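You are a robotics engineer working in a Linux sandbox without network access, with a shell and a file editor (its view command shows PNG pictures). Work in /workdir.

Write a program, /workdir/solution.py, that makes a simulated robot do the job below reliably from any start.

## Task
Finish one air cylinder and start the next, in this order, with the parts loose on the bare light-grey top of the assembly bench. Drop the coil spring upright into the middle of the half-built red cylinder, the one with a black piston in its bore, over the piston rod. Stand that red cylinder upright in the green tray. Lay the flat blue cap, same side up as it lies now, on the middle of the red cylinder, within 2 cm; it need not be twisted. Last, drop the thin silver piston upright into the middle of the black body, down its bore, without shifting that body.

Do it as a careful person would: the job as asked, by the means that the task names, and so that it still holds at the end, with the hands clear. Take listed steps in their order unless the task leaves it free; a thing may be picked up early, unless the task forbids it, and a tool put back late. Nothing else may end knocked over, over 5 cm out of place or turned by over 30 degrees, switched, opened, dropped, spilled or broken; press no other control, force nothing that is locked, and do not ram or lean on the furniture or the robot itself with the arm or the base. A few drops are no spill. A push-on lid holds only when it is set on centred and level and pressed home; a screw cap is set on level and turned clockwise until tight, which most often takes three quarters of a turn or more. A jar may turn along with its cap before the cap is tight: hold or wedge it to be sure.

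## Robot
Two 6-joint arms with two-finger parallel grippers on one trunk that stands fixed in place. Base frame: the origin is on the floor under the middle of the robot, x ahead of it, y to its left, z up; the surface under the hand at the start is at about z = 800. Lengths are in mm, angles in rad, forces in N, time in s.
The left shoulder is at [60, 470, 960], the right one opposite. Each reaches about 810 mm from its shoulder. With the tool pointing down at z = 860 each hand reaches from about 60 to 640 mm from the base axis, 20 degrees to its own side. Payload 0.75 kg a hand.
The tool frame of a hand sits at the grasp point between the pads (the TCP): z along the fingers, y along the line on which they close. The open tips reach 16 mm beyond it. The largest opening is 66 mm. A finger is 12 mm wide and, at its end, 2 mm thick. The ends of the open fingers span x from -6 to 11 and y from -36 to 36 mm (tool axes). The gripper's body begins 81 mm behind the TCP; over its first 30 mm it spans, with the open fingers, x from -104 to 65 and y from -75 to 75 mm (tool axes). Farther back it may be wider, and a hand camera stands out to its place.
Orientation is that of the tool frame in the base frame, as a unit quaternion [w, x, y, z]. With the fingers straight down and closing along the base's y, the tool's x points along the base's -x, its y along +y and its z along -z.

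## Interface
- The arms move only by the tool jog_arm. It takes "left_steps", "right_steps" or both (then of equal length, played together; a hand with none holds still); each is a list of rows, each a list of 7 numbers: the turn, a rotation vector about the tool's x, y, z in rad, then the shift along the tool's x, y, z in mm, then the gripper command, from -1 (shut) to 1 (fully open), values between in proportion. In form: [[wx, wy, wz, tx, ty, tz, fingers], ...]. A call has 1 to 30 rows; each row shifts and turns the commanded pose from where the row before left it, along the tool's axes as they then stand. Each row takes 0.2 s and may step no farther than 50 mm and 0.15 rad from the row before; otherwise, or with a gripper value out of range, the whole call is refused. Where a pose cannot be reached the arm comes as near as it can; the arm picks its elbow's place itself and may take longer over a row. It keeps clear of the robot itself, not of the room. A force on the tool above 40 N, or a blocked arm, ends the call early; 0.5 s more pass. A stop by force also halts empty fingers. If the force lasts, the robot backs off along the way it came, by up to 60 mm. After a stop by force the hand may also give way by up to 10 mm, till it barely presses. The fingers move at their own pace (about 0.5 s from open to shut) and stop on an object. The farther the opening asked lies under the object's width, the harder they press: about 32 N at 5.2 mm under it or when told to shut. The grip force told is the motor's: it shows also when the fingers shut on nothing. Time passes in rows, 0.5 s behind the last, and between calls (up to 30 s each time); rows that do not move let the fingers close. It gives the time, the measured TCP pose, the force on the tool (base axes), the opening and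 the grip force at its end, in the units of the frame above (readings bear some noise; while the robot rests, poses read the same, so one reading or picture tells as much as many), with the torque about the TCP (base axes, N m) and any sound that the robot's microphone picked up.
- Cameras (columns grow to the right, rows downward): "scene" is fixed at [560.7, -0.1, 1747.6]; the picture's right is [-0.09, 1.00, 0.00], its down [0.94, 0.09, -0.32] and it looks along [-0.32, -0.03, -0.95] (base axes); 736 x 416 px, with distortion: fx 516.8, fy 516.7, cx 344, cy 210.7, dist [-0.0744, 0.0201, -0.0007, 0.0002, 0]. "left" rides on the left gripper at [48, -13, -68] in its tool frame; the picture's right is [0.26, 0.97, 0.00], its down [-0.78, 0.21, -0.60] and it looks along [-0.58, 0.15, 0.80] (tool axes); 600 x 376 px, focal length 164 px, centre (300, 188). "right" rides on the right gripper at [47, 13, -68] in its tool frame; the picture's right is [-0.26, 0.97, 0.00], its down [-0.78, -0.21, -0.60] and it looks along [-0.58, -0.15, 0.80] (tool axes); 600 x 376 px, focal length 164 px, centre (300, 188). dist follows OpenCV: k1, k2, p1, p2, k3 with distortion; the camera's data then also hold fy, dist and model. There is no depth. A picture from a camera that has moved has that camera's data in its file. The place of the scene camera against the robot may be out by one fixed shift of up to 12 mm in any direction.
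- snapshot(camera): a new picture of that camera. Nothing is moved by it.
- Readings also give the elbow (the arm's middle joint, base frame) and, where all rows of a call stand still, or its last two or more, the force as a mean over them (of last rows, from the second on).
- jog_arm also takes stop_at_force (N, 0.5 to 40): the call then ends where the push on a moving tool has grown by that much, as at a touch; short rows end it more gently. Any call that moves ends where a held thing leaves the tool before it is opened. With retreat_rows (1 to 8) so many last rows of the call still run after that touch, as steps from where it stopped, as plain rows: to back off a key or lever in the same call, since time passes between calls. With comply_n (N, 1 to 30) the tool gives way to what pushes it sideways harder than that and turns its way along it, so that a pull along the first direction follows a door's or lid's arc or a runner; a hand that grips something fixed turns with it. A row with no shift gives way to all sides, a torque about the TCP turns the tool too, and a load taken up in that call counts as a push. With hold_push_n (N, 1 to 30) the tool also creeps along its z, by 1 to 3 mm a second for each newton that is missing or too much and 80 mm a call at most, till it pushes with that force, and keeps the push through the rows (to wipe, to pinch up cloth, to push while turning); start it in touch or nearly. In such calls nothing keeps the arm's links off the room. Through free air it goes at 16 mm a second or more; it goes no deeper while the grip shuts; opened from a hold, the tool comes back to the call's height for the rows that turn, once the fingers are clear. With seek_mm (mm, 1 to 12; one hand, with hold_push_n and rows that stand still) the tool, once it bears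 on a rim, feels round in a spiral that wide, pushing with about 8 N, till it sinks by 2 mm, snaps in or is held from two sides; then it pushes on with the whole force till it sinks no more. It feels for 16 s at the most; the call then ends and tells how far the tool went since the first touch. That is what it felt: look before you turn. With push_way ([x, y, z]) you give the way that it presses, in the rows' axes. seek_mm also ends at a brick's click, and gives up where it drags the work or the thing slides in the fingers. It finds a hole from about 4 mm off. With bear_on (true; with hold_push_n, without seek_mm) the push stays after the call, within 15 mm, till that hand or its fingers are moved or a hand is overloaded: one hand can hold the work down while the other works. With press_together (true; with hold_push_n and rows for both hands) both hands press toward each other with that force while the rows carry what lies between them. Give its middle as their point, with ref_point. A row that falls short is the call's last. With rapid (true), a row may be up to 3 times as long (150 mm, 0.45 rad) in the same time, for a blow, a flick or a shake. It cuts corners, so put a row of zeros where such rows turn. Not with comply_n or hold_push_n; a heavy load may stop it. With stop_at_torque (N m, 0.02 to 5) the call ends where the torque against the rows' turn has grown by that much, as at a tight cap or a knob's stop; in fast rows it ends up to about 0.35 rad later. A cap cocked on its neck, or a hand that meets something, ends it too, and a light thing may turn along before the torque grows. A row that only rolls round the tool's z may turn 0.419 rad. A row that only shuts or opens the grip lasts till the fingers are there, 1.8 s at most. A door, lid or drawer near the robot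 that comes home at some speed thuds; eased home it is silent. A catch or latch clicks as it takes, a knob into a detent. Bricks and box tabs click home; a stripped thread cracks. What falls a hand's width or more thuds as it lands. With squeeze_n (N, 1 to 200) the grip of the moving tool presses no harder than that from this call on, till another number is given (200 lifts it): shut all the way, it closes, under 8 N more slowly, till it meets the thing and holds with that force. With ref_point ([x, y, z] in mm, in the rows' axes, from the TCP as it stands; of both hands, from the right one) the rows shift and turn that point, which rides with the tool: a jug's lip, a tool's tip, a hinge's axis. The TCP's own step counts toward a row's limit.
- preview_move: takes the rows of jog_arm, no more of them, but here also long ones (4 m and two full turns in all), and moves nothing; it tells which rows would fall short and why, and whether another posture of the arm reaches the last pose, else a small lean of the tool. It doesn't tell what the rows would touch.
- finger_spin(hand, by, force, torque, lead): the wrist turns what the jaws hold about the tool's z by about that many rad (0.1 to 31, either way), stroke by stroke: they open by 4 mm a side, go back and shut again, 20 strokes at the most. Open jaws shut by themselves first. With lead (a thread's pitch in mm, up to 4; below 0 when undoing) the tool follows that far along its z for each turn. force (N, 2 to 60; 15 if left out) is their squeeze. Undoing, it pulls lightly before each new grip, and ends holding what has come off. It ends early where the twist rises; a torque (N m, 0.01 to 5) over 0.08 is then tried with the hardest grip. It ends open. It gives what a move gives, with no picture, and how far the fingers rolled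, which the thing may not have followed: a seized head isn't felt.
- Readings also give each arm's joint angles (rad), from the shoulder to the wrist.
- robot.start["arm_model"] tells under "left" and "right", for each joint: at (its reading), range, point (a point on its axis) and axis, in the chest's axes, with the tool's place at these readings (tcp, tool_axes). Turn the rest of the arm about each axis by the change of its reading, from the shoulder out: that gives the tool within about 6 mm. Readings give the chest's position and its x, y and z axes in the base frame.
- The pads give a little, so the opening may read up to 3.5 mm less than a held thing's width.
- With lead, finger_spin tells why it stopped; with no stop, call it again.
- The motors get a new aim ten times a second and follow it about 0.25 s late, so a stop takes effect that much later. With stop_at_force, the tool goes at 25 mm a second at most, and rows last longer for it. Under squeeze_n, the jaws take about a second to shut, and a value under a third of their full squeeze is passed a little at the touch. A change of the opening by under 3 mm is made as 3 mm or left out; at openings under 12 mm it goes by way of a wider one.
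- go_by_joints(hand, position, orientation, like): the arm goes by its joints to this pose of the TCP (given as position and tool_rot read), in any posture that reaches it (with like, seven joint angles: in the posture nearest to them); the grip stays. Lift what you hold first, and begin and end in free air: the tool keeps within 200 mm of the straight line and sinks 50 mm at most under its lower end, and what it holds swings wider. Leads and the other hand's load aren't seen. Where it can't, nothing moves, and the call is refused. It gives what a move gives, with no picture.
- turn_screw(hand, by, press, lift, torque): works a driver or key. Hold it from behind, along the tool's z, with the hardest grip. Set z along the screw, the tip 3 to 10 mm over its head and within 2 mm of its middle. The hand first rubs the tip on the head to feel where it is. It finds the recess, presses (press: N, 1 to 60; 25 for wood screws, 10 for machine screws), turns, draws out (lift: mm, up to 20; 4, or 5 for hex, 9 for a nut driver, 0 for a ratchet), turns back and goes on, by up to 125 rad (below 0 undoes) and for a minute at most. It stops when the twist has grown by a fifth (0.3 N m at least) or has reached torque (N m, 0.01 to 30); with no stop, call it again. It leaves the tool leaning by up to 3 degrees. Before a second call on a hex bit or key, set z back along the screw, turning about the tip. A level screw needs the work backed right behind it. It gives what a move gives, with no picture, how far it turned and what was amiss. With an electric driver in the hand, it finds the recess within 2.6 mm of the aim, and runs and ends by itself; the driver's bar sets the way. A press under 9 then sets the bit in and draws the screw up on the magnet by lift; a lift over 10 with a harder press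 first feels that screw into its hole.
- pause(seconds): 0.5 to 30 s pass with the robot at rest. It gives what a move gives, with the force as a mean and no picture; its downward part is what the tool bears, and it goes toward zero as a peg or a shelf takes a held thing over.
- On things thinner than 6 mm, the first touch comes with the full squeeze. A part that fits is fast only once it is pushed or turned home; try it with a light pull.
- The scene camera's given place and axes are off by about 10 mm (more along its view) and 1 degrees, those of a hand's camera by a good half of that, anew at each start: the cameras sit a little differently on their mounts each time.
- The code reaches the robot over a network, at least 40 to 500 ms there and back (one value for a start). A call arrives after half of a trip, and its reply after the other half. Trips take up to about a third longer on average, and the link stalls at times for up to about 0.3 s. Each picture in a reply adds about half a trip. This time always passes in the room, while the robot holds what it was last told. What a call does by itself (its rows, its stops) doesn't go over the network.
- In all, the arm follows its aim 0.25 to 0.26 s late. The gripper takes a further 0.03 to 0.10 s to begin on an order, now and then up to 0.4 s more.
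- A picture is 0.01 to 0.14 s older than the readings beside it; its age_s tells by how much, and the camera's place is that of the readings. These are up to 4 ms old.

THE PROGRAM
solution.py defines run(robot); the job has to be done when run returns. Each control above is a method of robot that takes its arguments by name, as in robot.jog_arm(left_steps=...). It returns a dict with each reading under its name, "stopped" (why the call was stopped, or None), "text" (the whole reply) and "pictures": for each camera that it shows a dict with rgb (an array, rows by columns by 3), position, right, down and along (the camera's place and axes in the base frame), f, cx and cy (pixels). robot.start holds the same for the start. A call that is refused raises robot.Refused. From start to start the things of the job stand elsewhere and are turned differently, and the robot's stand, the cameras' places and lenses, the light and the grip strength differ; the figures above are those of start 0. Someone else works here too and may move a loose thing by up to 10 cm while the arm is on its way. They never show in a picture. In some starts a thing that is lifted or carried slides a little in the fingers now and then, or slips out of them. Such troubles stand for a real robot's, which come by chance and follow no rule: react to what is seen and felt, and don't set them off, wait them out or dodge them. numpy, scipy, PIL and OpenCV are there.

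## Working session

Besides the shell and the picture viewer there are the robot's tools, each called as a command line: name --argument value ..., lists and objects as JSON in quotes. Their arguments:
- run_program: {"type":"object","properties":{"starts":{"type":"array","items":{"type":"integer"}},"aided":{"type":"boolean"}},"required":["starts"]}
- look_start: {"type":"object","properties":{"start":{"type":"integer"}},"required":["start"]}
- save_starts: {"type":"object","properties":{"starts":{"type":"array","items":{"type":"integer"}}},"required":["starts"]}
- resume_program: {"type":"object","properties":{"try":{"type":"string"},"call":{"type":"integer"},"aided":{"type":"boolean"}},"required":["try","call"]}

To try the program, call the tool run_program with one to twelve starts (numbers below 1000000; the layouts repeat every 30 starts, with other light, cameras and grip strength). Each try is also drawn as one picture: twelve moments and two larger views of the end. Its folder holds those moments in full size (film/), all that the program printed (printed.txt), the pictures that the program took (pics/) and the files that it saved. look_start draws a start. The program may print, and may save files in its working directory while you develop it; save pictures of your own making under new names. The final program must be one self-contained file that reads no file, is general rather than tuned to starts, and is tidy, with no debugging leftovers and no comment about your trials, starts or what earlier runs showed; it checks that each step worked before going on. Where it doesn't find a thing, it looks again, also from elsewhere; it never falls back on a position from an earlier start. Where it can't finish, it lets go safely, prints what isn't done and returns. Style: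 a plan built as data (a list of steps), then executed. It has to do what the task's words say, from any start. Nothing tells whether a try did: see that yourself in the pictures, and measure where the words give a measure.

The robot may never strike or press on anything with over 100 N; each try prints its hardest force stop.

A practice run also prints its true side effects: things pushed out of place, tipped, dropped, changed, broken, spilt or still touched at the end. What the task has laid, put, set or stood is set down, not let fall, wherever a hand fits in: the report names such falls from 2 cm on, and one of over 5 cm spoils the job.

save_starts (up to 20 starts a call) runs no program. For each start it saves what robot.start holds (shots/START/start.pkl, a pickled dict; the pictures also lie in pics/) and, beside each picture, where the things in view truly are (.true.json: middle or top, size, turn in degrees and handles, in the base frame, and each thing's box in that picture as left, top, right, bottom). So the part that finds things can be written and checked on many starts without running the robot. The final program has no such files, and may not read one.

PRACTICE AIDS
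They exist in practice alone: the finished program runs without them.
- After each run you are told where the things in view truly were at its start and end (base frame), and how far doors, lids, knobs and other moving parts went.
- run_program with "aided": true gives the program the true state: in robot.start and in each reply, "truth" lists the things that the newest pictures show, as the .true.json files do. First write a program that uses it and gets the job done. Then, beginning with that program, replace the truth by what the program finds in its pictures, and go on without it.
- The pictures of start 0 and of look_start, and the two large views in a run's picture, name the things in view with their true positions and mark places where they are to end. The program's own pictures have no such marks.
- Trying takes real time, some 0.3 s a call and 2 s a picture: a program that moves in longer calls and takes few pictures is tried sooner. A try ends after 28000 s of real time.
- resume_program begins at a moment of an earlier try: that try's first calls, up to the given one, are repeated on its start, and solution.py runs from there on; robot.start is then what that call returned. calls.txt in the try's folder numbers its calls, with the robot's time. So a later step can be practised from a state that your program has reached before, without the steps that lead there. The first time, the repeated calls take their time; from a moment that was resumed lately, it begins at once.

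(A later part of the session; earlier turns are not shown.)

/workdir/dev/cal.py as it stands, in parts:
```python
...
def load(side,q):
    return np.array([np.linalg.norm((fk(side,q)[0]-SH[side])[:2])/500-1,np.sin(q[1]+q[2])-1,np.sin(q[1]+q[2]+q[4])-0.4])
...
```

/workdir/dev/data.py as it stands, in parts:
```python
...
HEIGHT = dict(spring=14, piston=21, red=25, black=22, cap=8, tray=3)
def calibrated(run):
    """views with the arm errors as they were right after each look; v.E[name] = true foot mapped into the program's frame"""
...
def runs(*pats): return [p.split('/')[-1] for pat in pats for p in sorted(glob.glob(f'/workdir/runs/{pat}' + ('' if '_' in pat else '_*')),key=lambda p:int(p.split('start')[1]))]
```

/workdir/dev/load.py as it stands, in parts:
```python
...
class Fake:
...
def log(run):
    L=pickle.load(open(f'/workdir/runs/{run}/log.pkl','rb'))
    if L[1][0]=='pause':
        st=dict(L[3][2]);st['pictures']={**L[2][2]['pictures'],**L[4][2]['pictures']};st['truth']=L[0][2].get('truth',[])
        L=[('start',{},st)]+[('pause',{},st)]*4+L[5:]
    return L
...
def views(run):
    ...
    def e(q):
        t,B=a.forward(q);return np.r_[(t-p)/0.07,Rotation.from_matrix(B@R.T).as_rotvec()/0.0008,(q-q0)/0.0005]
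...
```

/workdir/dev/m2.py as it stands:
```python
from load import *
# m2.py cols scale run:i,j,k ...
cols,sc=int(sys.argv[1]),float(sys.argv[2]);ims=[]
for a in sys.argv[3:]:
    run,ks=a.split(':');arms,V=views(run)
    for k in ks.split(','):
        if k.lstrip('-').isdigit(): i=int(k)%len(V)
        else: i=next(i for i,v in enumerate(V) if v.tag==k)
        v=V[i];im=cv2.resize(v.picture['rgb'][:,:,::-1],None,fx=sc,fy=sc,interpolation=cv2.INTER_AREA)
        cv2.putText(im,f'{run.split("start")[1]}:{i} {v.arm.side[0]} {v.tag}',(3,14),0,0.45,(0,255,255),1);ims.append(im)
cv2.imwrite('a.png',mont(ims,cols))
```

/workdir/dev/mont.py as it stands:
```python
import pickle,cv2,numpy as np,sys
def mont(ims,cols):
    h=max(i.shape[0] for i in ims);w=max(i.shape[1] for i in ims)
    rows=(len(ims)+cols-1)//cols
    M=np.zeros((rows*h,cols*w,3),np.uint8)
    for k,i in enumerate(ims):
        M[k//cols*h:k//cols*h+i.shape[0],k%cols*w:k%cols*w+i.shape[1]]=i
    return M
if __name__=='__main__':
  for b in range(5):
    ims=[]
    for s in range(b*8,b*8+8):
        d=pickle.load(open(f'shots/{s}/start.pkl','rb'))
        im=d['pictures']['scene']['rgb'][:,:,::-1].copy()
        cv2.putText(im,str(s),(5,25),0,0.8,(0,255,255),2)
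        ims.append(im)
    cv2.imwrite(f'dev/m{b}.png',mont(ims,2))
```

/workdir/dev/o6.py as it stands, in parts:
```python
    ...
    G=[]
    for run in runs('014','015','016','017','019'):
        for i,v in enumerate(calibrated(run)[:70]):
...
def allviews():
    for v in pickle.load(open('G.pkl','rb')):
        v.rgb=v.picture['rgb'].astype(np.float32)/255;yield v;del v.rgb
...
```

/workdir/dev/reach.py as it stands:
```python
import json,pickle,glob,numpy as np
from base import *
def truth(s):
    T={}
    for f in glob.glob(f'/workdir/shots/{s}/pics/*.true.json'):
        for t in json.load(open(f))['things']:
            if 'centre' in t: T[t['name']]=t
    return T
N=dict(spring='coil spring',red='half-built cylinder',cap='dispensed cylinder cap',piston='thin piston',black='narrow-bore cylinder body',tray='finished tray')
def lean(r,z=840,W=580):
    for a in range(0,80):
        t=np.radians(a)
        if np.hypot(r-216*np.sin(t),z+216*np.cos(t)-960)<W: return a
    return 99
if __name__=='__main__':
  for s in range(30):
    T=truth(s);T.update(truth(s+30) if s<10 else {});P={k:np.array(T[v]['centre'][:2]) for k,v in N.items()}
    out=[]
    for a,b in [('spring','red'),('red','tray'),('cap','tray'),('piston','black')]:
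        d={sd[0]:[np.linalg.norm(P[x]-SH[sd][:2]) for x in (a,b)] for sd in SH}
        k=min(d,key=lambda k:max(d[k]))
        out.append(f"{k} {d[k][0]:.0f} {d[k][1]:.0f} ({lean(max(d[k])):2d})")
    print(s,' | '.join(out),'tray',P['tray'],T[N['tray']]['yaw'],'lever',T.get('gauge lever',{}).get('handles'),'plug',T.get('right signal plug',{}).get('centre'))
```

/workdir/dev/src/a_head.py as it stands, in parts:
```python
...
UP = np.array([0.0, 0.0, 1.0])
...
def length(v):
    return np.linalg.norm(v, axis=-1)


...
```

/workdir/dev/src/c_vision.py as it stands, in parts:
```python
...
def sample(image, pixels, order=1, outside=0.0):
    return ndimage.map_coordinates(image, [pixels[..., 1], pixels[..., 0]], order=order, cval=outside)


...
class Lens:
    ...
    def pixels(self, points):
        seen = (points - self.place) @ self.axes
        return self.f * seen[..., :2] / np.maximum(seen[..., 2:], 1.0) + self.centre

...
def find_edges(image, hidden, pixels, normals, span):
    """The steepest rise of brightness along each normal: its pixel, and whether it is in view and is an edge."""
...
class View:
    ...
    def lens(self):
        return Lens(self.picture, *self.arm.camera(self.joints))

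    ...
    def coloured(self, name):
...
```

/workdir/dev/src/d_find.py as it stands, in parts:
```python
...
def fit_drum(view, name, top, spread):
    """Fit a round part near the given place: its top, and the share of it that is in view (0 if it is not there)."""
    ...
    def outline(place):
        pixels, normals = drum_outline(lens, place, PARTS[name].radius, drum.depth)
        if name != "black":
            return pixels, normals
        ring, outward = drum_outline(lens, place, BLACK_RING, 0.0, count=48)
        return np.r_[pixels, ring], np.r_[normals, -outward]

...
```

```bash
cd /workdir/dev; cat > ck.py <<'E'
from data import *
for run in runs(*sys.argv[1:]):
    V=views(run)[1];L=log(run)
    v=[v for v in V if v.tag in('redA',)][-1:] or V[-1:];v=v[0];w=V[-1]
    bore=[e[3][1].round() for e in L if e[:2]==('note','bore')]
    k=[i for i,e in enumerate(L) if e[0]=='note' and e[1]=='cap6'];vis=[round(e[4],2) for i in k for e in L[i:i+6] if e[:3]==('note','seen','red')]
    ends=[('%.0f'%e[2][2])+'B'*e[3] for e in L if e[:2]==('note','end')]
    print(run[9:],'spring',v.T['spring']-v.T['red'],'t%d'%v.full['spring']['tilt'],'cap',w.T['cap']-w.T['red'],'piston',w.T['piston']-w.T['black'],'t%d'%w.full['piston']['tilt'],'bore',*bore,'vis',*vis,'ends',*ends)
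E
python ck.py 021; python m2.py 3 1 021_start78:cap6 021_start73:cap6 019_start65:cap6
```

```text
71 spring [ 1. -1.  3.] t0 cap [ 0.  0. 14.] piston [0. 0. 2.] t0 bore 39.0 81.0 vis 1.0 ends 5 -0B -0B 3
73 spring [1. 0. 3.] t0 cap [ 0.  0. 14.] piston [-1.  0.  2.] t0 bore 52.0 83.0 vis 1.0 ends 2 -2B -1B 4
76 spring [-1.  1.  3.] t0 cap [ 0.  0. 14.] piston [-1.  0.  2.] t0 bore 41.0 85.0 vis 1.0 ends 2 -1B 1 3
77 spring [1. 1. 3.] t0 cap [ 0.  0. 14.] piston [0. 0. 2.] t0 bore 23.0 53.0 vis 1.0 ends 3 -1B 1 3
78 spring [1. 0. 3.] t0 cap [ 0.  0. 14.] piston [1. 0. 2.] t0 bore 40.0 76.0 vis 1.0 ends 2 -1B 1 0B
79 spring [-1.  1.  3.] t0 cap [ 0.  0. 14.] piston [-1.  0.  2.] t0 bore 50.0 85.0 vis 1.0 ends 3 1 1 6
82 spring [ 1. -1.  3.] t0 cap [ 0.  0. 14.] piston [-1.  1.  2.] t0 bore 43.0 81.0 vis 1.0 ends 2 0 1 3
84 spring [-1.  0.  3.] t0 cap [ 0.  0. 14.] piston [ 0. -1.  2.] t0 bore 32.0 82.0 vis 1.0 ends 2 0 1 4
85 spring [-2. -1.  3.] t0 cap [ 0.  0. 14.] piston [0. 0. 2.] t0 bore 65.0 112.0 vis 1.0 ends 2 0 1 3
86 spring [-2.  1.  3.] t0 cap [ 0.  0. 14.] piston [-1. -1.  2.] t0 bore 51.0 87.0 vis 1.0 ends 3 0 1 5
87 spring [0. 0. 3.] t0 cap [ 0.  0. 14.] piston [0. 0. 2.] t0 bore 54.0 96.0 vis 1.0 ends 2 0 2 5
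89 spring [ 1. -1.  3.] t0 cap [ 0.  0. 14.] piston [ 0. -1.  2.] t0 bore 25.0 79.0 vis 1.0 ends 3 0B 1 4
```

View /workdir/dev/a.png

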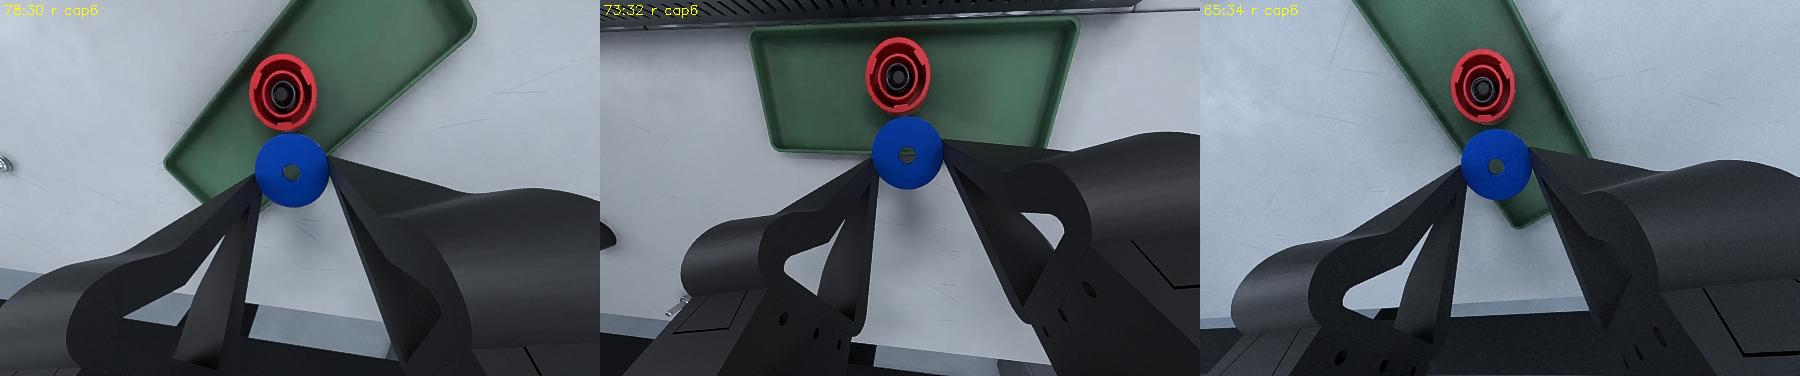

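```bash
cd /workdir/dev; rm G.pkl; sed -i "s/runs('014','015','016','017','019')/runs('014','015','016','017','019','020','021')/; s/\[:70\]/[:55]/" o6.py; cat > o9.py <<'E'
from o6 import *
import load
fo=load.fit_outline
def spy(image,hidden,outline,*a):
    global last
    r=fo(image,hidden,outline,*a);last=(image,hidden,outline,r);return r
load.fit_outline=spy;R={}
for v in allviews():
    for n,tags in (('black',('piston6','piston7','piston8','pistonA')),('red',('spring6','spring7','spring8','red6','redA','cap6')),('cap',('cap3','cap6','capA'))):
        if v.tag in tags and n in v.E:
            st=v.E[n]+HEIGHT[n]*UP;t,vis=fit_drum(v,n,st,30.);image,h,outline,r=last;P,Nn=outline(t);free=sample(h,P,0,1)==0
            R.setdefault((n,v.tag),[]).append((r[2],sample(v.coloured(n),P-2.5*Nn,0)[free].mean(),length(t-st),int(v.run[9:])))
for k,r in R.items():
    r=np.array(r);print(k,len(r),'matched',np.sort(r[:,0])[[0,1,2,3,5,len(r)//2]],r[np.argsort(r[:,0])[:3],3].astype(int),'inside',np.sort(r[:,1])[[0,1,2,len(r)//2]])
E
python o9.py
```

```text
('red', 'spring6') 54 matched [0.74 0.75 0.76 0.76 0.78 0.89] [75 66 85] inside [0.93 0.96 0.97 1.  ]
('red', 'spring7') 67 matched [0.87 0.87 0.93 1.   1.   1.  ] [82 58 58] inside [1. 1. 1. 1.]
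('red', 'spring8') 74 matched [0.86 0.86 0.88 0.96 0.98 1.  ] [58 82 58] inside [1. 1. 1. 1.]
('red', 'red6') 54 matched [0.62 0.76 0.85 0.89 0.92 0.98] [48 88 58] inside [0.91 0.98 1.   1.  ]
('red', 'redA') 53 matched [0.78 0.81 0.82 0.85 0.89 1.  ] [48 88 58] inside [1. 1. 1. 1.]
('cap', 'cap3') 51 matched [0.9  0.97 0.99 0.99 0.99 1.  ] [73 67 74] inside [1. 1. 1. 1.]
('red', 'cap6') 55 matched [0.46 0.47 0.49 0.51 0.58 0.75] [71 71 73] inside [0. 0. 0. 1.]
('cap', 'cap6') 55 matched [0.78 0.85 0.85 0.87 0.87 0.91] [78 45 72] inside [0.95 0.96 0.96 1.  ]
('cap', 'capA') 50 matched [0.53 0.82 0.85 0.88 0.96 1.  ] [45 48 73] inside [0.92 1.   1.   1.  ]
('black', 'piston6') 46 matched [0.   0.85 0.86 0.87 0.88 0.93] [74 55 80] inside [0.92 0.93 0.94 1.  ]
('black', 'piston7') 48 matched [0.69 0.7  0.86 0.87 0.89 0.97] [82 71 75] inside [1. 1. 1. 1.]
('black', 'piston8') 55 matched [0.74 0.74 0.79 0.88 0.9  0.98] [71 82 58] inside [1. 1. 1. 1.]
('black', 'pistonA') 38 matched [0.9  0.93 0.96 0.96 0.97 0.99] [75 82 59] inside [1. 1. 1. 1.]/workdir/dev/o9.py:12: RuntimeWarning: Mean of empty slice.
  R.setdefault((n,v.tag),[]).append((r[2],sample(v.coloured(n),P-2.5*Nn,0)[free].mean(),length(t-st),int(v.run[9:])))
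numpy/_core/_methods.py:144: RuntimeWarning: invalid value encountered in scalar divide
  ret = ret.dtype.type(ret / rcount)
```

```bash
cd /workdir/dev; cat > o7.py <<'E'
from data import *
import load
fo=load.fit_outline
def spy(image,hidden,outline,*a):
    global last
    r=fo(image,hidden,outline,*a);last=(image,hidden,outline,r);return r
load.fit_outline=spy;ims=[]
for run,tag in (('021_start78','cap6'),('019_start65','cap6'),('020_start75','spring6'),('015_start48','red6')):
        v=next(v for v in calibrated(run) if v.tag==tag)
        st=v.E['red']+25*UP;t,vis=fit_drum(v,'red',st,30.);image,h2,outline,r=last;print(r[1:],vis,t-st)
        c=v.lens().pixels(st).round().astype(int);im=(v.rgb**0.8*255).astype(np.uint8)[:,:,::-1].copy()
        im=cv2.resize(im[c[1]-45:c[1]+45,c[0]-45:c[0]+45],None,fx=5,fy=5,interpolation=cv2.INTER_CUBIC)
        P,Nn=outline(t);e,vi,fd=find_edges(image,h2,P,Nn,1.5)
        for p,q,a,b in zip(P,e,vi,fd): cv2.circle(im,tuple(((p-c+45.5)*5).astype(int).tolist()),2,((0,255,0) if length(p-q)<0.7 else (255,255,255)) if b else (255,0,0) if a else (0,255,255),-1)
        ims.append(im)
cv2.imwrite('a.png',mont(ims,4))
E
python o7.py
```

```text
(np.float64(1.0), np.float64(0.5833333333333334)) 0.0 [3.05 1.58 0.06]
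(np.float64(1.0), np.float64(0.5277777777777778)) 0.0 [ 3.24 -0.04 -1.56]
(np.float64(1.0), np.float64(0.7361111111111112)) 1.0 [ 0.58  0.19 -1.37]
(np.float64(0.7361111111111112), np.float64(0.6226415094339622)) 0.7361111111111112 [-2.06  2.21  0.8 ]
```

View /workdir/dev/a.png

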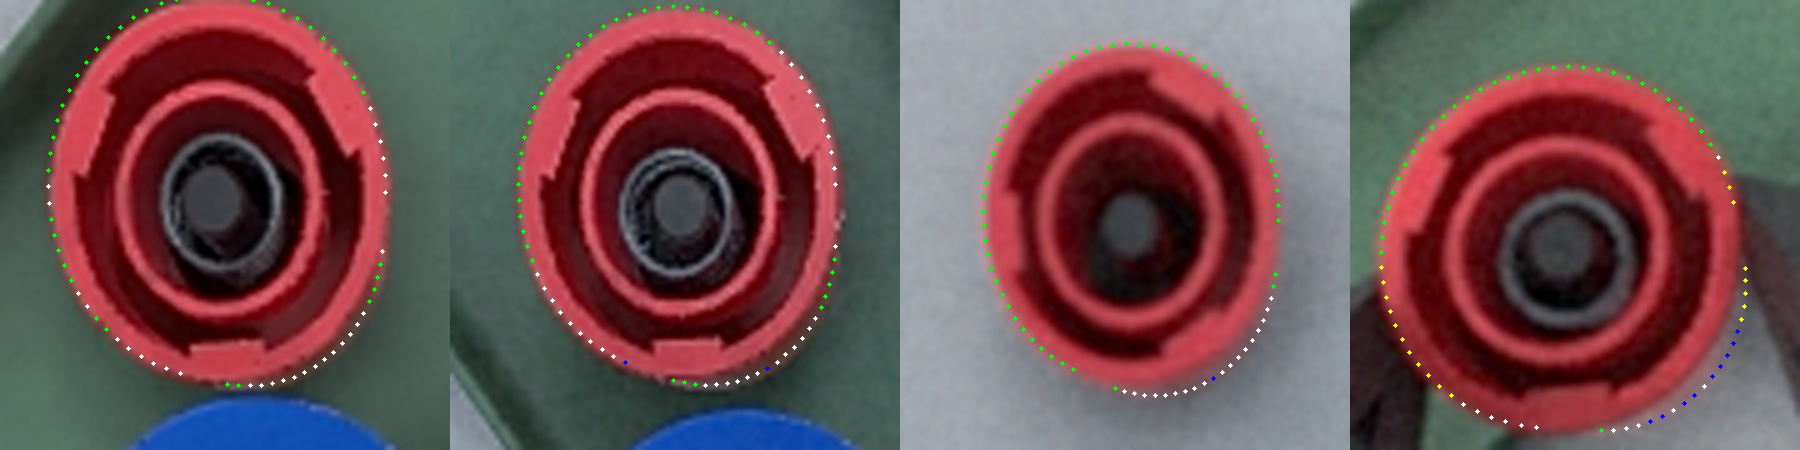

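```bash
cd /workdir/dev; cat b.sh; wc -l src/*; cat src/a_head.py src/b_arm.py
```

```text
#!/bin/bash
cd /workdir/dev; cat src/*.py hook.py > ../solution.py; python -c "import ast;ast.parse(open('/workdir/solution.py').read())"
   55 src/a_head.py
  216 src/b_arm.py
  162 src/c_vision.py
  136 src/d_find.py
  118 src/d_small.py
  179 src/e_world.py
   93 src/f_plan.py
  274 src/g_job.py
 1233 total
"""Finish one air cylinder and start the next."""
from collections import namedtuple
from contextlib import suppress

import cv2
import numpy as np
from scipy import ndimage
from scipy.optimize import least_squares
from scipy.spatial.transform import Rotation

# play: how far off its target's middle a part may be; sink: how far below the target's top its foot is let go.
Step = namedtuple("Step", "words part target play sink")
PLAN = [
    Step("drop the coil spring into the red cylinder", "spring", "red", play=0.6, sink=2.0),
    Step("stand the red cylinder in the green tray", "red", "tray", play=4.0, sink=0.5),
    Step("lay the blue cap on the red cylinder", "cap", "red", play=0.6, sink=1.0),
    Step("drop the thin piston into the black body", "piston", "black", play=0.4, sink=3.5),
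]

# width: what the fingers read on it; depth: how far below its top they end; opening: before they shut.
Part = namedtuple("Part", "height radius width depth opening", defaults=(None,) * 3)
PARTS = {
    "spring": Part(14.0, 7.5, width=13.9, depth=6.0, opening=28.0),
    "piston": Part(21.0, 8.0, width=6.4, depth=10.0, opening=26.0),
    "red": Part(25.0, 20.0, width=39.0, depth=13.0, opening=54.0),
    "cap": Part(8.0, 20.0, width=38.6, depth=4.5, opening=54.0),
    "black": Part(22.0, 20.0),
}
TRAY_SIZE, TRAY_FLOOR, TRAY_HEIGHT = np.array([215.0, 84.0]), 3.0, 14.0
BENCH = 800.0
UP = np.array([0.0, 0.0, 1.0])


class Trouble(Exception):
    """An attempt went wrong; the step may be tried again."""


def turn_z(angle):
    c, s, zero = np.cos(angle), np.sin(angle), np.zeros_like(angle)
    return np.stack([c, -s, zero, s, c, zero, zero, zero, zero + 1], -1).reshape(np.shape(angle) + (3, 3))


def turn_y(angle):
    c, s, zero = np.cos(angle), np.sin(angle), np.zeros_like(angle)
    return np.stack([c, zero, s, zero, zero + 1, zero, -s, zero, c], -1).reshape(np.shape(angle) + (3, 3))


def length(v):
    return np.linalg.norm(v, axis=-1)


def unit(v):
    return v / np.maximum(length(v), 1e-9)[..., None]


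# ---------------------------------------------------------------- the arms

UPPER_ARM = np.array([59.55, 0.0, 300.0])
FOREARM = 300.0
HAND = 199.8                              # wrist to TCP
TIP = np.array([2.5, 0.0, 16.0])          # middle between the finger ends, tool frame
REACH = 590.0                             # shoulder to wrist, short of a straight elbow
FULL_OPENING = 66.0
FAVOURED_TURNS = (0.35, 0.9, 1.5)         # of the hand: at first, and after more and more setbacks

# What is calibrated for each arm: joint zeros, shift and twist of the hand, sag of the pitch joints.
ZEROS, SHIFT, TWIST, SAG = slice(0, 6), slice(6, 9), slice(9, 12), slice(12, 15)
ERROR_SPREAD = np.array([0.012] * 3 + [0.04] * 3 + [1.0] * 3 + [0.007] * 3 + [0.015] * 3)


class Arm:
    """One arm. A pose is (x, y, z, turn, lean): the place of the fingertips, the heading of the
    camera's side of the hand against the line from the shoulder, and the fingers' lean that way."""

    def __init__(self, robot, side):
        self.robot, self.side = robot, side
        self.sign = s = -1.0 if side == "left" else 1.0
        self.shoulder = np.array([60.0, -470.0 * s, 960.0])
        self.errors = np.zeros(len(ERROR_SPREAD))
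        self.opening = FULL_OPENING
        self.read(robot.start)
        (tcp, axes), picture = self.forward(self.joints), robot.start["pictures"][side]
        left, _, right = np.linalg.svd(np.array([picture["right"], picture["down"], picture["along"]]).T)
        self.given_mount = axes.T @ (picture["position"] - tcp), axes.T @ left @ right
        self.mount_error = np.zeros(6)
        self.aim = None
        self.favoured_turn = FAVOURED_TURNS[0]

    def forward(self, q):
        """TCP and tool axes at the joint angles q (one set or many)."""
        q = np.moveaxis(q, -1, 0)
        upper = turn_z(self.sign * q[0]) @ turn_y(q[1])
        fore = upper @ turn_y(q[2])
        axes = fore @ turn_z(self.sign * q[3]) @ turn_y(q[4]) @ turn_z(self.sign * q[5])
        return self.shoulder + upper @ UPPER_ARM + FOREARM * fore[..., 2] + HAND * axes[..., 2], axes

    def inverse(self, tcp, axes):
        """Joint angles for a TCP pose, elbow up."""
        wrist = tcp - HAND * axes[:, 2] - self.shoulder
        a, b, c = length(UPPER_ARM), FOREARM, min(length(wrist), 603.0)
        bend = np.arctan2(UPPER_ARM[0], UPPER_ARM[2])
        waist = np.arctan2(wrist[1], wrist[0])
        shoulder = np.arctan2(length(wrist[:2]), wrist[2]) - np.arccos((a * a + c * c - b * b) / (2 * a * c)) - bend
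        elbow = np.pi - np.arccos((a * a + b * b - c * c) / (2 * a * b)) + bend
        m = (turn_z(waist) @ turn_y(shoulder + elbow)).T @ axes
        return np.array([self.sign * waist, shoulder, elbow, self.sign * np.arctan2(m[1, 2], m[0, 2]),
                         np.arccos(np.clip(m[2, 2], -1, 1)), self.sign * np.arctan2(m[2, 1], -m[2, 0])])

    def misreading(self, q, errors):
        """True joint angles minus the read ones."""
        out = length((self.forward(q)[0] - self.shoulder)[..., :2])
        pitch = q[..., 1] + q[..., 2]
        load = np.stack([out / 500 - 1, np.sin(pitch) - 1, np.sin(pitch + q[..., 4]) - 0.4], -1)
        offset = np.zeros_like(q) + errors[ZEROS]
        offset[..., [1, 2, 4]] += errors[SAG] * load
        return offset

    def tool(self, q=None, errors=None):
        """True place of the fingertips and true tool axes at the read joint angles."""
        q = self.joints if q is None else q
        errors = self.errors if errors is None else errors
        tcp, axes = self.forward(q + self.misreading(q, errors))
        return tcp + axes @ (TIP + errors[SHIFT]), axes @ Rotation.from_rotvec(errors[TWIST]).as_matrix()

    def mount(self, error=None):
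        """Place and axes of the hand's camera, seen from the fingertips in tool axes."""
        error = self.mount_error if error is None else error
        place, axes = self.given_mount
        return place + error[:3] - TIP, axes @ Rotation.from_rotvec(error[3:]).as_matrix()

    def camera(self, q, errors=None):
        tip, axes = self.tool(q, errors)
        place, turn = self.mount()
        return tip + axes @ place, axes @ turn

    def bearing(self, point):
        return np.arctan2(point[1] - self.shoulder[1], point[0] - self.shoulder[0])

    def axes_at(self, pose):
        return turn_z(self.bearing(pose) - self.sign * pose[3]) @ turn_y(-pose[4]) @ np.diag([1.0, -1.0, -1.0])

    def backed_off(self, pose, up, back):
        """The pose, raised and drawn back against the hand's heading."""
        heading = turn_z(self.bearing(pose) - self.sign * pose[3])[:, 0]
        return np.r_[pose[:3] + up * UP - back * heading, pose[3:]]

    def wrist_at(self, pose):
        """The wrist's place, seen from the shoulder."""
        return pose[:3] - self.axes_at(pose) @ (TIP + [0, 0, HAND]) - self.shoulder

    def within_reach(self, pose):
        """The pose, drawn in level toward the shoulder where it lies too far out."""
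        wrist = self.wrist_at(pose)
        excess = length(wrist[:2]) - np.sqrt(max(REACH ** 2 - wrist[2] ** 2, 0.0))
        return np.r_[pose[:2] - max(excess, 0.0) * unit(wrist[:2]), pose[2:]]

    def joints_for(self, pose):
        """What the joints read when the hand truly has this pose."""
        axes = self.axes_at(pose) @ Rotation.from_rotvec(-self.errors[TWIST]).as_matrix()
        true = self.inverse(pose[:3] - axes @ (TIP + self.errors[SHIFT]), axes)
        return true - self.misreading(true - self.errors[ZEROS], self.errors)

    @property
    def pose(self):
        tip, axes = self.tool()
        heading = np.arctan2(axes[0, 1], -axes[1, 1])
        turn = self.sign * (self.bearing(tip) - heading) % (2 * np.pi)
        return np.r_[tip, turn, np.arcsin(axes[2, 0])]

    def read(self, reply):
        w, x, y, z = reply[self.side + "_tool_rot"]
        self.joints = self.inverse(np.array(reply[self.side + "_position"]), Rotation.from_quat([x, y, z, w]).as_matrix())
        self.width = reply[self.side + "_gripper_width"]

    def lag(self, q, motion):
        """How far weight and friction keep the joints from their aim while they move like that."""
        out = length((self.forward(q)[0] - self.shoulder)[:2]) / 485
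        weight = np.array([0, 22 * out, 8, 0, -2, 0])
        friction = np.array([2.5, 17 * out, 7.5, 3, 4, 3.5])
        return (weight - friction * np.tanh(motion / 0.001)) / 1000

    def take_aim(self):
        """Make the commanded pose, which rows count from, a known one."""
        tcp, axes = self.forward(self.joints - self.lag(self.joints, 0.0))
        x, y, z, w = Rotation.from_matrix(axes).as_quat().tolist()
        with suppress(self.robot.Refused):      # then the reckoned one has to do
            self.read(self.robot.go_by_joints(hand=self.side, position=tcp.tolist(), orientation=[w, x, y, z]))
        self.aim = tcp, axes

    def send(self, aims, **options):
        """Play a list of commanded TCP poses."""
        rows = []
        tcp, axes = self.aim
        for goal, goal_axes in aims:
            turn = Rotation.from_matrix(axes.T @ goal_axes).as_rotvec()
            count = int(max(length(goal - tcp) / 49, length(turn) / 0.148)) + 1
            shift = (goal - tcp) / count
            for _ in range(count):
                rows.append(np.r_[turn / count, axes.T @ shift, 2 * self.opening / FULL_OPENING - 1].tolist())
                tcp, axes = tcp + shift, axes @ Rotation.from_rotvec(turn / count).as_matrix()
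        self.aim = None
        for first in range(0, len(rows), 30):
            reply = self.robot.jog_arm(**{self.side + "_steps": rows[first:first + 30]}, **options)
            self.read(reply)
            if reply["stopped"]:
                raise Trouble(f"the {self.side} arm stopped ({reply['stopped']})")
        self.aim = tcp, axes

    def travel(self, *poses, step=35.0, sinking=False):
        """Go through the poses along straight lines, leading the joints by their lag.

        Ends at rest, or with the joints set to go on sinking."""
        if self.aim is None:
            self.take_aim()
        path = [self.pose]
        for pose in poses:
            start, change = path[-1], np.asarray(pose, float) - path[-1]
            count = int(max(length(change[:3]) / step, length(change[3:]) / 0.12)) + 1
            path += [start + change * k / count for k in range(1, count + 1)]
        joints = np.array([self.joints] + [self.joints_for(self.within_reach(pose)) for pose in path[1:]])
        motion = np.diff(joints, axis=0)
        aims = [q - self.lag(q, m) for q, m in zip(joints, [motion[0], *motion])]
        aims += [aims[-1], joints[-1] - self.lag(joints[-1], sinking * np.array([0, 1, 0, 0, -1, 0]))]
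        self.send([self.forward(q) for q in aims])
        if length(self.tool()[0] - self.tool(joints[-1])[0]) > 20:
            self.aim = None
            raise Trouble(f"the {self.side} arm fell short")

    def come_down(self, pose):
        """Arrive at a pose from a little above it, ready to go on sinking."""
        self.take_aim()
        self.travel(pose + [0, 0, 10, 0, 0], pose, sinking=True)

    def lower(self, goal, pace=1.5, play=np.inf, give=0.022):
        """Sink the fingertips to the goal in short steps, and end sideways within the play of it.

        The shoulder alone sinks and the wrist's light joints steer, so that no heavy joint has to reverse
        through its friction. Tells whether something held the hand up, so that the shoulder fell behind by the give."""
        aim, slack, trims = self.inverse(*self.aim), np.inf, 0
        while True:
            tip = self.tool()[0]
            gap, levers = goal - tip, (self.tool(self.joints + 1e-4 * np.eye(6))[0] - tip) / 1e-4
            slack = min(slack, aim[1] - self.joints[1])
            push = aim[1] - self.joints[1] - slack
            note("gap", gap, push)
            if push > give:
                aim[1] -= push
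                self.send([self.forward(aim)])
                return True
            arrived = gap[2] > -0.5
            trims += arrived
            if arrived and (length(gap[:2]) < play or trims > 8):
                return False
            sink = 0.0 if arrived else np.clip(-gap[2], 0.7, pace) / -levers[1, 2]
            wrist, steer = levers[3:5, :2], (0.35 * np.clip(gap, -5, 5) - sink * levers[1])[:2]
            roll, pitch = np.linalg.solve(wrist @ wrist.T + 30 ** 2 * np.eye(2), wrist @ steer)
            aim += [0, sink, 0, roll, pitch, -roll * np.cos(aim[4])]
            self.send([self.forward(aim)])

    def set_opening(self, opening, **options):
        if self.aim is None:
            self.take_aim()
        self.opening = float(np.clip(opening, 0.0, FULL_OPENING))
        self.send([self.aim], **options)

    def rise(self, height):
        pose = self.pose
        if pose[2] < height - 5:
            self.travel(np.r_[pose[:2], height, pose[3:]], step=20.0)
```

```bash
cd /workdir/dev; cat src/c_vision.py src/d_find.py
```

```text
# ---------------------------------------------------------------- pictures

ROUND = np.linspace(0, 2 * np.pi, 160)
CIRCLE = turn_z(ROUND)[..., 0]


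def sample(image, pixels, order=1, outside=0.0):
    return ndimage.map_coordinates(image, [pixels[..., 1], pixels[..., 0]], order=order, cval=outside)


def pixel_shifts(span):
    return np.stack(np.meshgrid(*[np.arange(-span, span + 1)] * 2), -1)


def grown(mask, margin):
    return cv2.dilate(mask.astype(np.uint8), cv2.getStructuringElement(cv2.MORPH_ELLIPSE, (2 * margin + 1,) * 2))


class Lens:
    """A pinhole camera at a place, with its right, down and forward axes as columns."""

    def __init__(self, picture, place, axes):
        self.f, self.centre = picture["f"], np.array([picture["cx"], picture["cy"]]) - 0.5
        self.place, self.axes = place, axes

    def pixels(self, points):
        seen = (points - self.place) @ self.axes
        return self.f * seen[..., :2] / np.maximum(seen[..., 2:], 1.0) + self.centre

    def scale(self, point):
        """Pixels for each mm at that point."""
        return self.f / max((point - self.place) @ self.axes[:, 2], 30.0)

    def rays(self, pixels):
        flat = (np.asarray(pixels) - self.centre) / self.f
        return unit(np.concatenate([flat, np.ones_like(flat[..., :1])], -1) @ self.axes.T)

    def on_level(self, pixels, height):
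        rays = self.rays(pixels)
        return self.place + rays * (height - self.place[2]) / np.minimum(rays[..., 2:], -0.01)

    def edges(self, points, along, outward):
        """Pixels of points on edges, and the edges' outward normals in the picture."""
        pixels = self.pixels(points)
        normals = unit(self.pixels(points + 0.1 * along) - pixels)[..., ::-1] * [1, -1]
        side = np.sum(normals * (self.pixels(points + 0.1 * outward) - pixels), -1)
        return pixels, normals * np.sign(side)[..., None]


def find_edges(image, hidden, pixels, normals, span):
    """The steepest rise of brightness along each normal: its pixel, and whether it is in view and is an edge."""
    steps = np.arange(-span - 1, span + 1.01, 0.25)
    lines = pixels[:, None] + steps[:, None] * normals[:, None]
    visible = sample(hidden, lines, 0, 1).max(1) == 0
    profile = sample(image, lines)
    slope = 4 * ndimage.gaussian_filter1d(profile, 2.5, order=1, mode="nearest")
    rows, peak = np.arange(len(pixels)), slope[:, 4:-4].argmax(1) + 4
    before, at, after = (slope[rows, peak + k] for k in (-1, 0, 1))
    found = visible & (at > before) & (at >= after) & (at > 0.12 * profile[rows, peak] + 0.002)
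    offset = steps[peak] + np.clip(0.125 * (before - after) / (before - 2 * at + after - 1e-9), -0.25, 0.25)
    return pixels + offset[:, None] * normals, visible, found


def fit_outline(image, hidden, outline, start, spread, spans):
    """Adjust a dark shape till its outline lies on the picture's edges.

    outline(values) gives the outline's pixels and outward normals. Returns the values, the share
    of the outline that is in view, and the share of that which lies on an edge."""
    values = np.array(start, float)
    prior = np.diag(1.0 / np.square(spread))
    for span in spans:
        pixels, normals = outline(values)
        edges, visible, found = find_edges(image, hidden, pixels, normals, span)
        slope = np.stack([np.sum((outline(values + d)[0] - pixels) * normals, 1) for d in 1e-5 * np.eye(len(values))], 1) / 1e-5
        gap, move = np.sum((edges - pixels) * normals, 1), np.zeros(len(values))
        for scale in (span, span / 2, span / 4, span / 4):
            weighted = slope.T * found / (1 + ((gap - slope @ move) / scale) ** 2)
            move = np.linalg.solve(weighted @ slope + prior, weighted @ gap + prior @ (start - values))
        values += move
    matched = found & (np.abs(gap - slope @ move) < 0.7)
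    return values, visible.mean(), matched.sum() / max(visible.sum(), 1)


def drum_outline(lens, top, radius, depth, count=72):
    """Outline of an upright drum with the middle of its top face at the given place."""
    toward = lens.place - top
    half = np.arccos(min(radius / max(length(toward[:2]), 1e-6), 1.0))
    angles = np.linspace(-np.pi, np.pi, count, endpoint=False) + np.pi / count
    outward = turn_z(angles + np.arctan2(toward[1], toward[0]))[..., 0]
    points = top + radius * outward - depth * np.outer(np.abs(angles) < half, UP)
    return lens.edges(points, np.cross(UP, outward), outward)


# A finger, seen from the middle of its end (y outward): its edges that show against the bench,
# as (from, to, outward), and the corners of two blocks that cover all of it.
FINGER_EDGES = (((-3.5, 0, 0), (3.5, 0, 0), (0, -1, 1)),
                ((-6.26, 0.38, -4), (-18.5, 3.76, -40), (-1, -1, 0)),
                ((5.57, 3.53, -3), (10.4, 12.7, -25), (1, 0, 1)))
FINGER_BLOCKS = ([(-5, 0, 0), (5, 0, 0), (-5, 2.3, 0), (5, 2.3, 0), (17.5, 5, -57), (17.5, 26, -57), (-29, 6, -70), (-29, 26, -70)],
                 [(x, y, z) for y in (4, 27) for x, z in ((18, -55), (27, -63), (30, -70), (29, -77), (18, -88), (-25, -88), (-25, -60))])


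def finger_outline(lens, width):
    share = np.linspace(0, 1, 14)[:, None]
    rows = []
    for side in (-1, 1):
        for edge in FINGER_EDGES:
            start, end, outward = np.array(edge) * [1, side, 1]
            rows.append(np.broadcast_arrays(start + share * (end - start) + [0, side * width / 2, 0], unit(end - start), outward))
    return lens.edges(*np.concatenate(rows, 1))


class View:
    """A picture of a hand's camera, with the state of the arm that took it."""

    def __init__(self, arm, picture):
        self.arm, self.picture, self.joints, self.width = arm, picture, arm.joints, arm.width
        self.rgb = picture["rgb"].astype(np.float32) / 255

    def lens(self):
        return Lens(self.picture, *self.arm.camera(self.joints))

    def hull(self, pixels):
        """Mask of the convex patch round the given pixels."""
        corners = cv2.convexHull(np.rint(np.clip(pixels, -5000, 5000)).astype(np.int32))
        return cv2.fillConvexPoly(np.zeros(self.rgb.shape[:2], np.uint8), corners, 1)

    def fingers(self, margin=2):
        """Mask of the pixels that the fingers cover."""
        lens = Lens(self.picture, *self.arm.mount())
        mask = np.max([self.hull(lens.pixels((np.array(block) + [0, self.width / 2, 0]) * [1, side, 1]))
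                       for side in (-1, 1) for block in FINGER_BLOCKS], 0)
        mask[-45:] = 1
        return grown(mask, margin)

    def coloured(self, name):
        r, g, b = np.moveaxis(cv2.blur(self.rgb, (3, 3)), -1, 0)
        if name == "red":
            return (r > 1.5 * g) & (r > 1.3 * b) & (r > 0.15)
        if name == "cap":
            return (b > 2.0 * r) & (b > 1.35 * g) & (b > 0.25)
        if name == "tray":
            return (g * g > 1.3 * r * b) & (g > 1.15 * r) & (g > 0.95 * b) & (g > 0.12)
        return np.maximum(r, b) < 0.55 * np.percentile(g[:160], 75)


def calibrate_mount(views):
    """Find where the camera truly sits on the hand, from the open fingers. Tells whether it did."""
    arm, picture, width = views[0].arm, views[0].picture, views[0].width
    grey = np.max([view.rgb.mean(2) for view in views], 0)
    smooth = np.clip(cv2.GaussianBlur(grey, (0, 0), 1.5), 0.2, 0.45)
    place, axes = arm.mount(np.zeros(6))
    shifts = np.stack(np.meshgrid(*[np.arange(-21, 21.1, 1.5)] * 3), -1).reshape(-1, 1, 3)
    pixels, normals = finger_outline(Lens(picture, place + shifts, axes), width)
    best = (sample(smooth, pixels + 2 * normals, 0) - sample(smooth, pixels - 2 * normals, 0)).sum(1).argmax()
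    arm.mount_error, _, matched = fit_outline(
        grey ** 2.2, np.zeros(grey.shape, np.uint8), lambda error: finger_outline(Lens(picture, *arm.mount(error)), width),
        np.r_[shifts[best, 0], 0, 0, 0], [20.0] * 3 + [0.02] * 3, (4, 2, 1.5))
    note("mount", arm.side, arm.mount_error, matched)
    return matched > 0.75


# ---------------------------------------------------------------- finding the bench, the tray and the round parts

# depth: of its widest part; tint: the mix of colours in which it is dark on bench and tray.
Drum = namedtuple("Drum", "depth tint")
DRUMS = {"red": Drum(25.0, (-0.5, 1, 0, 0.22)), "black": Drum(22.0, (0, 1, 0, 0)), "cap": Drum(3.0, (0, 1, -0.5, 0.15))}
BLACK_RING = 12.25        # outer radius of the lighter ring round the black body's bore


def fit_drum(view, name, top, spread):
    """Fit a round part near the given place: its top, and the share of it that is in view (0 if it is not there)."""
    lens, drum, own, hidden = view.lens(), DRUMS[name], view.coloured(name), view.fingers()

    def outline(place):
        pixels, normals = drum_outline(lens, place, PARTS[name].radius, drum.depth)
        if name != "black":
            return pixels, normals
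        ring, outward = drum_outline(lens, place, BLACK_RING, 0.0, count=48)
        return np.r_[pixels, ring], np.r_[normals, -outward]

    image = np.maximum(view.rgb @ drum.tint[:3] + drum.tint[3], 0.02) ** 1.5
    (pixels, normals), shifts = outline(top), pixel_shifts(8).reshape(-1, 1, 2)
    outer, inner = (sample(np.log(image), pixels + shifts + side * normals) for side in (1.5, -1.5))
    free = sample(hidden, pixels + shifts, 0, 1) == 0
    best = np.sum(np.tanh(outer - inner) * free, 1).argmax()
    top = lens.on_level(lens.pixels(top) + shifts[best, 0], top[2])
    spreads = [spread, spread, spread if free[best].mean() > 0.65 else 3.0]      # a short arc does not tell the distance
    if name == "black":
        hidden = hidden | grown(own > hidden | grown(view.hull(outline(top)[0]), 6), 6)      # it has no edge against dark things
    top, visible, matched = fit_outline(image, hidden, outline, top, spreads, (2.5, 1.5, 1.5))
    pixels, normals = outline(top)
    free = sample(hidden, pixels, 0, 1) == 0
    inside = sample(own, pixels - 2.5 * normals, 0)[free].sum()
    amid_red = sample(view.coloured("red"), pixels + 2.5 * normals, 0)[free].sum() if name == "black" else 0
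    return top, visible if matched > 0.6 and inside - amid_red > 0.65 * free.sum() else 0.0


def coloured_blobs(view, name, level):
    """Rough tops of the patches that have a part's colour and size."""
    lens, depth = view.lens(), DRUMS[name].depth
    mask = cv2.morphologyEx((view.coloured(name) & (view.fingers() == 0)).astype(np.uint8), cv2.MORPH_CLOSE, np.ones((3, 3)))
    for contour in cv2.findContours(mask, cv2.RETR_EXTERNAL, cv2.CHAIN_APPROX_SIMPLE)[0]:
        blob = cv2.moments(cv2.convexHull(contour))
        if blob["m00"] > 80:
            top = lens.on_level([blob["m10"] / blob["m00"], blob["m01"] / blob["m00"]], level - depth / 2) + UP * depth / 2
            area = cv2.contourArea(drum_outline(lens, top, PARTS[name].radius, depth)[0].astype(np.float32))
            if 0.55 * area < blob["m00"] < 1.7 * area:
                yield top


def ringed_bores(view, level):
    """Rough middles of the dark bores that have a lighter ring and then a dark groove round them."""
    lens, shade = view.lens(), np.log(view.rgb.mean(2) + 0.05)
    pixels = np.argwhere(view.coloured("black") & (view.fingers() | grown(view.coloured("red"), 4) == 0))[:, ::-1]
    places, contrast = lens.on_level(pixels, level), np.full(len(pixels), np.inf)
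    for way in turn_z(np.arange(12) * 2.4)[..., 0]:
        bore, ring, groove = (sample(shade, lens.pixels(places + radius * way), outside=np.nan) for radius in (3.0, 10.7, 14.8))
        contrast = np.minimum(contrast, np.minimum(ring - bore, 2 * (ring - groove) + 0.2))
        places, contrast = places[contrast > 0.15], contrast[contrast > 0.15]
    for _ in range(6):
        if len(places):
            best = places[contrast.argmax()]
            places, contrast = places[length(places - best) > 15], contrast[length(places - best) > 15]
            yield best


def find_drums(view, name, floor=BENCH):
    """Tops of all things in the picture that have this part's colour, shape and size."""
    level, found = floor + PARTS[name].height, []
    for top in ringed_bores(view, level) if name == "black" else coloured_blobs(view, name, level):
        far = length(top - view.lens().place)
        if far < 600:
            fitted, visible = fit_drum(view, name, top, 100.0)
            if visible > (0.45 if name == "black" else 0.65) and length(fitted - top) < 0.22 * far:
                found.append(fitted)
    return found


def share_around(view, name, middle, radius):
    """The share of a level circle that has a thing's colour, as far as the fingers leave it in view."""
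    pixels = view.lens().pixels(middle + radius * CIRCLE)
    free = sample(view.fingers(), pixels, 0, 1) == 0
    return sample(view.coloured(name), pixels, 0)[free].sum() / max(free.sum(), 1)


def top_view(view, image, hidden, xs, ys, height):
    """The image as seen from above on a level plane; NaN where the picture does not show it."""
    pixels = view.lens().pixels(np.stack(np.meshgrid(xs, ys, [height], indexing="ij"), -1)[:, :, 0])
    return np.where(sample(hidden, pixels, 0, 1) == 0, sample(image.astype(np.float32), pixels), np.nan)


def find_bench_edge(views, axis, way, slack):
    """Where the plain top ends, going along an axis from the middle of the robot's workplace.

    The pictures may be off either way by the slack."""
    middle, breadth = (420.0, 0.0), (110.0, 220.0)
    lines = [middle[k] + (way * np.arange(0, 620, 2.0) if k == axis else np.arange(-breadth[k], breadth[k], 4.0)) for k in (0, 1)]
    strips = []
    for view in views:
        hidden = view.fingers(4) | grown(view.coloured("red") | view.coloured("cap") | view.coloured("tray"), 10)
        strips.append(np.moveaxis(top_view(view, np.log(cv2.blur(view.rgb[..., 0], (3, 3)) + 0.02), hidden, *lines, BENCH), axis, 0))
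    change = np.abs(np.hstack(strips)[4:] - np.hstack(strips)[:-4])
    shown = ndimage.minimum_filter1d(np.isfinite(change), slack, axis=0)
    stepped = ndimage.maximum_filter1d(change > 0.06, slack, axis=0) & shown
    edge = np.flatnonzero(stepped.sum(1) > 0.8 * shown.sum(1) + 3)
    return lines[axis][edge[edge < edge[0] + slack + 8] + 2].mean() if len(edge) else None


def beyond_tray(offsets, heading):
    """How far points lie outside a tray's outline (below 0: inside), by their offsets from its middle."""
    return np.max(np.abs(offsets[..., :2] @ turn_z(heading)[:2, :2]) - TRAY_SIZE / 2, -1)


def fit_tray(views, low, high, headings):
    """The tray that best fits the green, with its middle in a box: middle, heading, share in view, share that matches."""
    cell, border = 3.0, 44
    xs, ys = (np.arange(low[k] - cell * border, high[k] + cell * (border + 0.5), cell) for k in (0, 1))
    votes = np.zeros((len(xs), len(ys)))
    for view in views:
        hidden = view.fingers(4) | grown(view.coloured("red") | view.coloured("cap"), 6)
        near = np.hypot(*np.meshgrid(xs - view.lens().place[0], ys - view.lens().place[1], indexing="ij")) < 420
        votes += near * np.nan_to_num(top_view(view, 2.0 * view.coloured("tray") - 1, hidden, xs, ys, BENCH + TRAY_HEIGHT - 2))
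    votes = np.clip(votes, -1, 1)
    offsets = cell * np.stack(np.mgrid[-border:border + 1, -border:border + 1], -1)
    middles = np.stack(np.meshgrid(xs, ys, indexing="ij"), -1)[border:-border, border:-border]
    fits = []
    for heading in headings:
        beyond = beyond_tray(offsets, heading)
        pattern = np.clip(-beyond / 8, -1, 1) * (beyond < 16)
        pattern /= np.abs(pattern).sum()
        scores = cv2.filter2D(votes, -1, pattern)[border:-border, border:-border] - 1e-5 * length(middles - (low + high) / 2)
        i, j = np.unravel_index(scores.argmax(), scores.shape)
        fits.append((scores[i, j], heading, i, j, np.abs(votes[i:i + len(pattern), j:j + len(pattern)] * pattern).sum()))
    score, heading, i, j, visible = max(fits)
    return np.r_[middles[i, j], BENCH + TRAY_FLOOR], heading, visible, score / max(visible, 1e-6)
```

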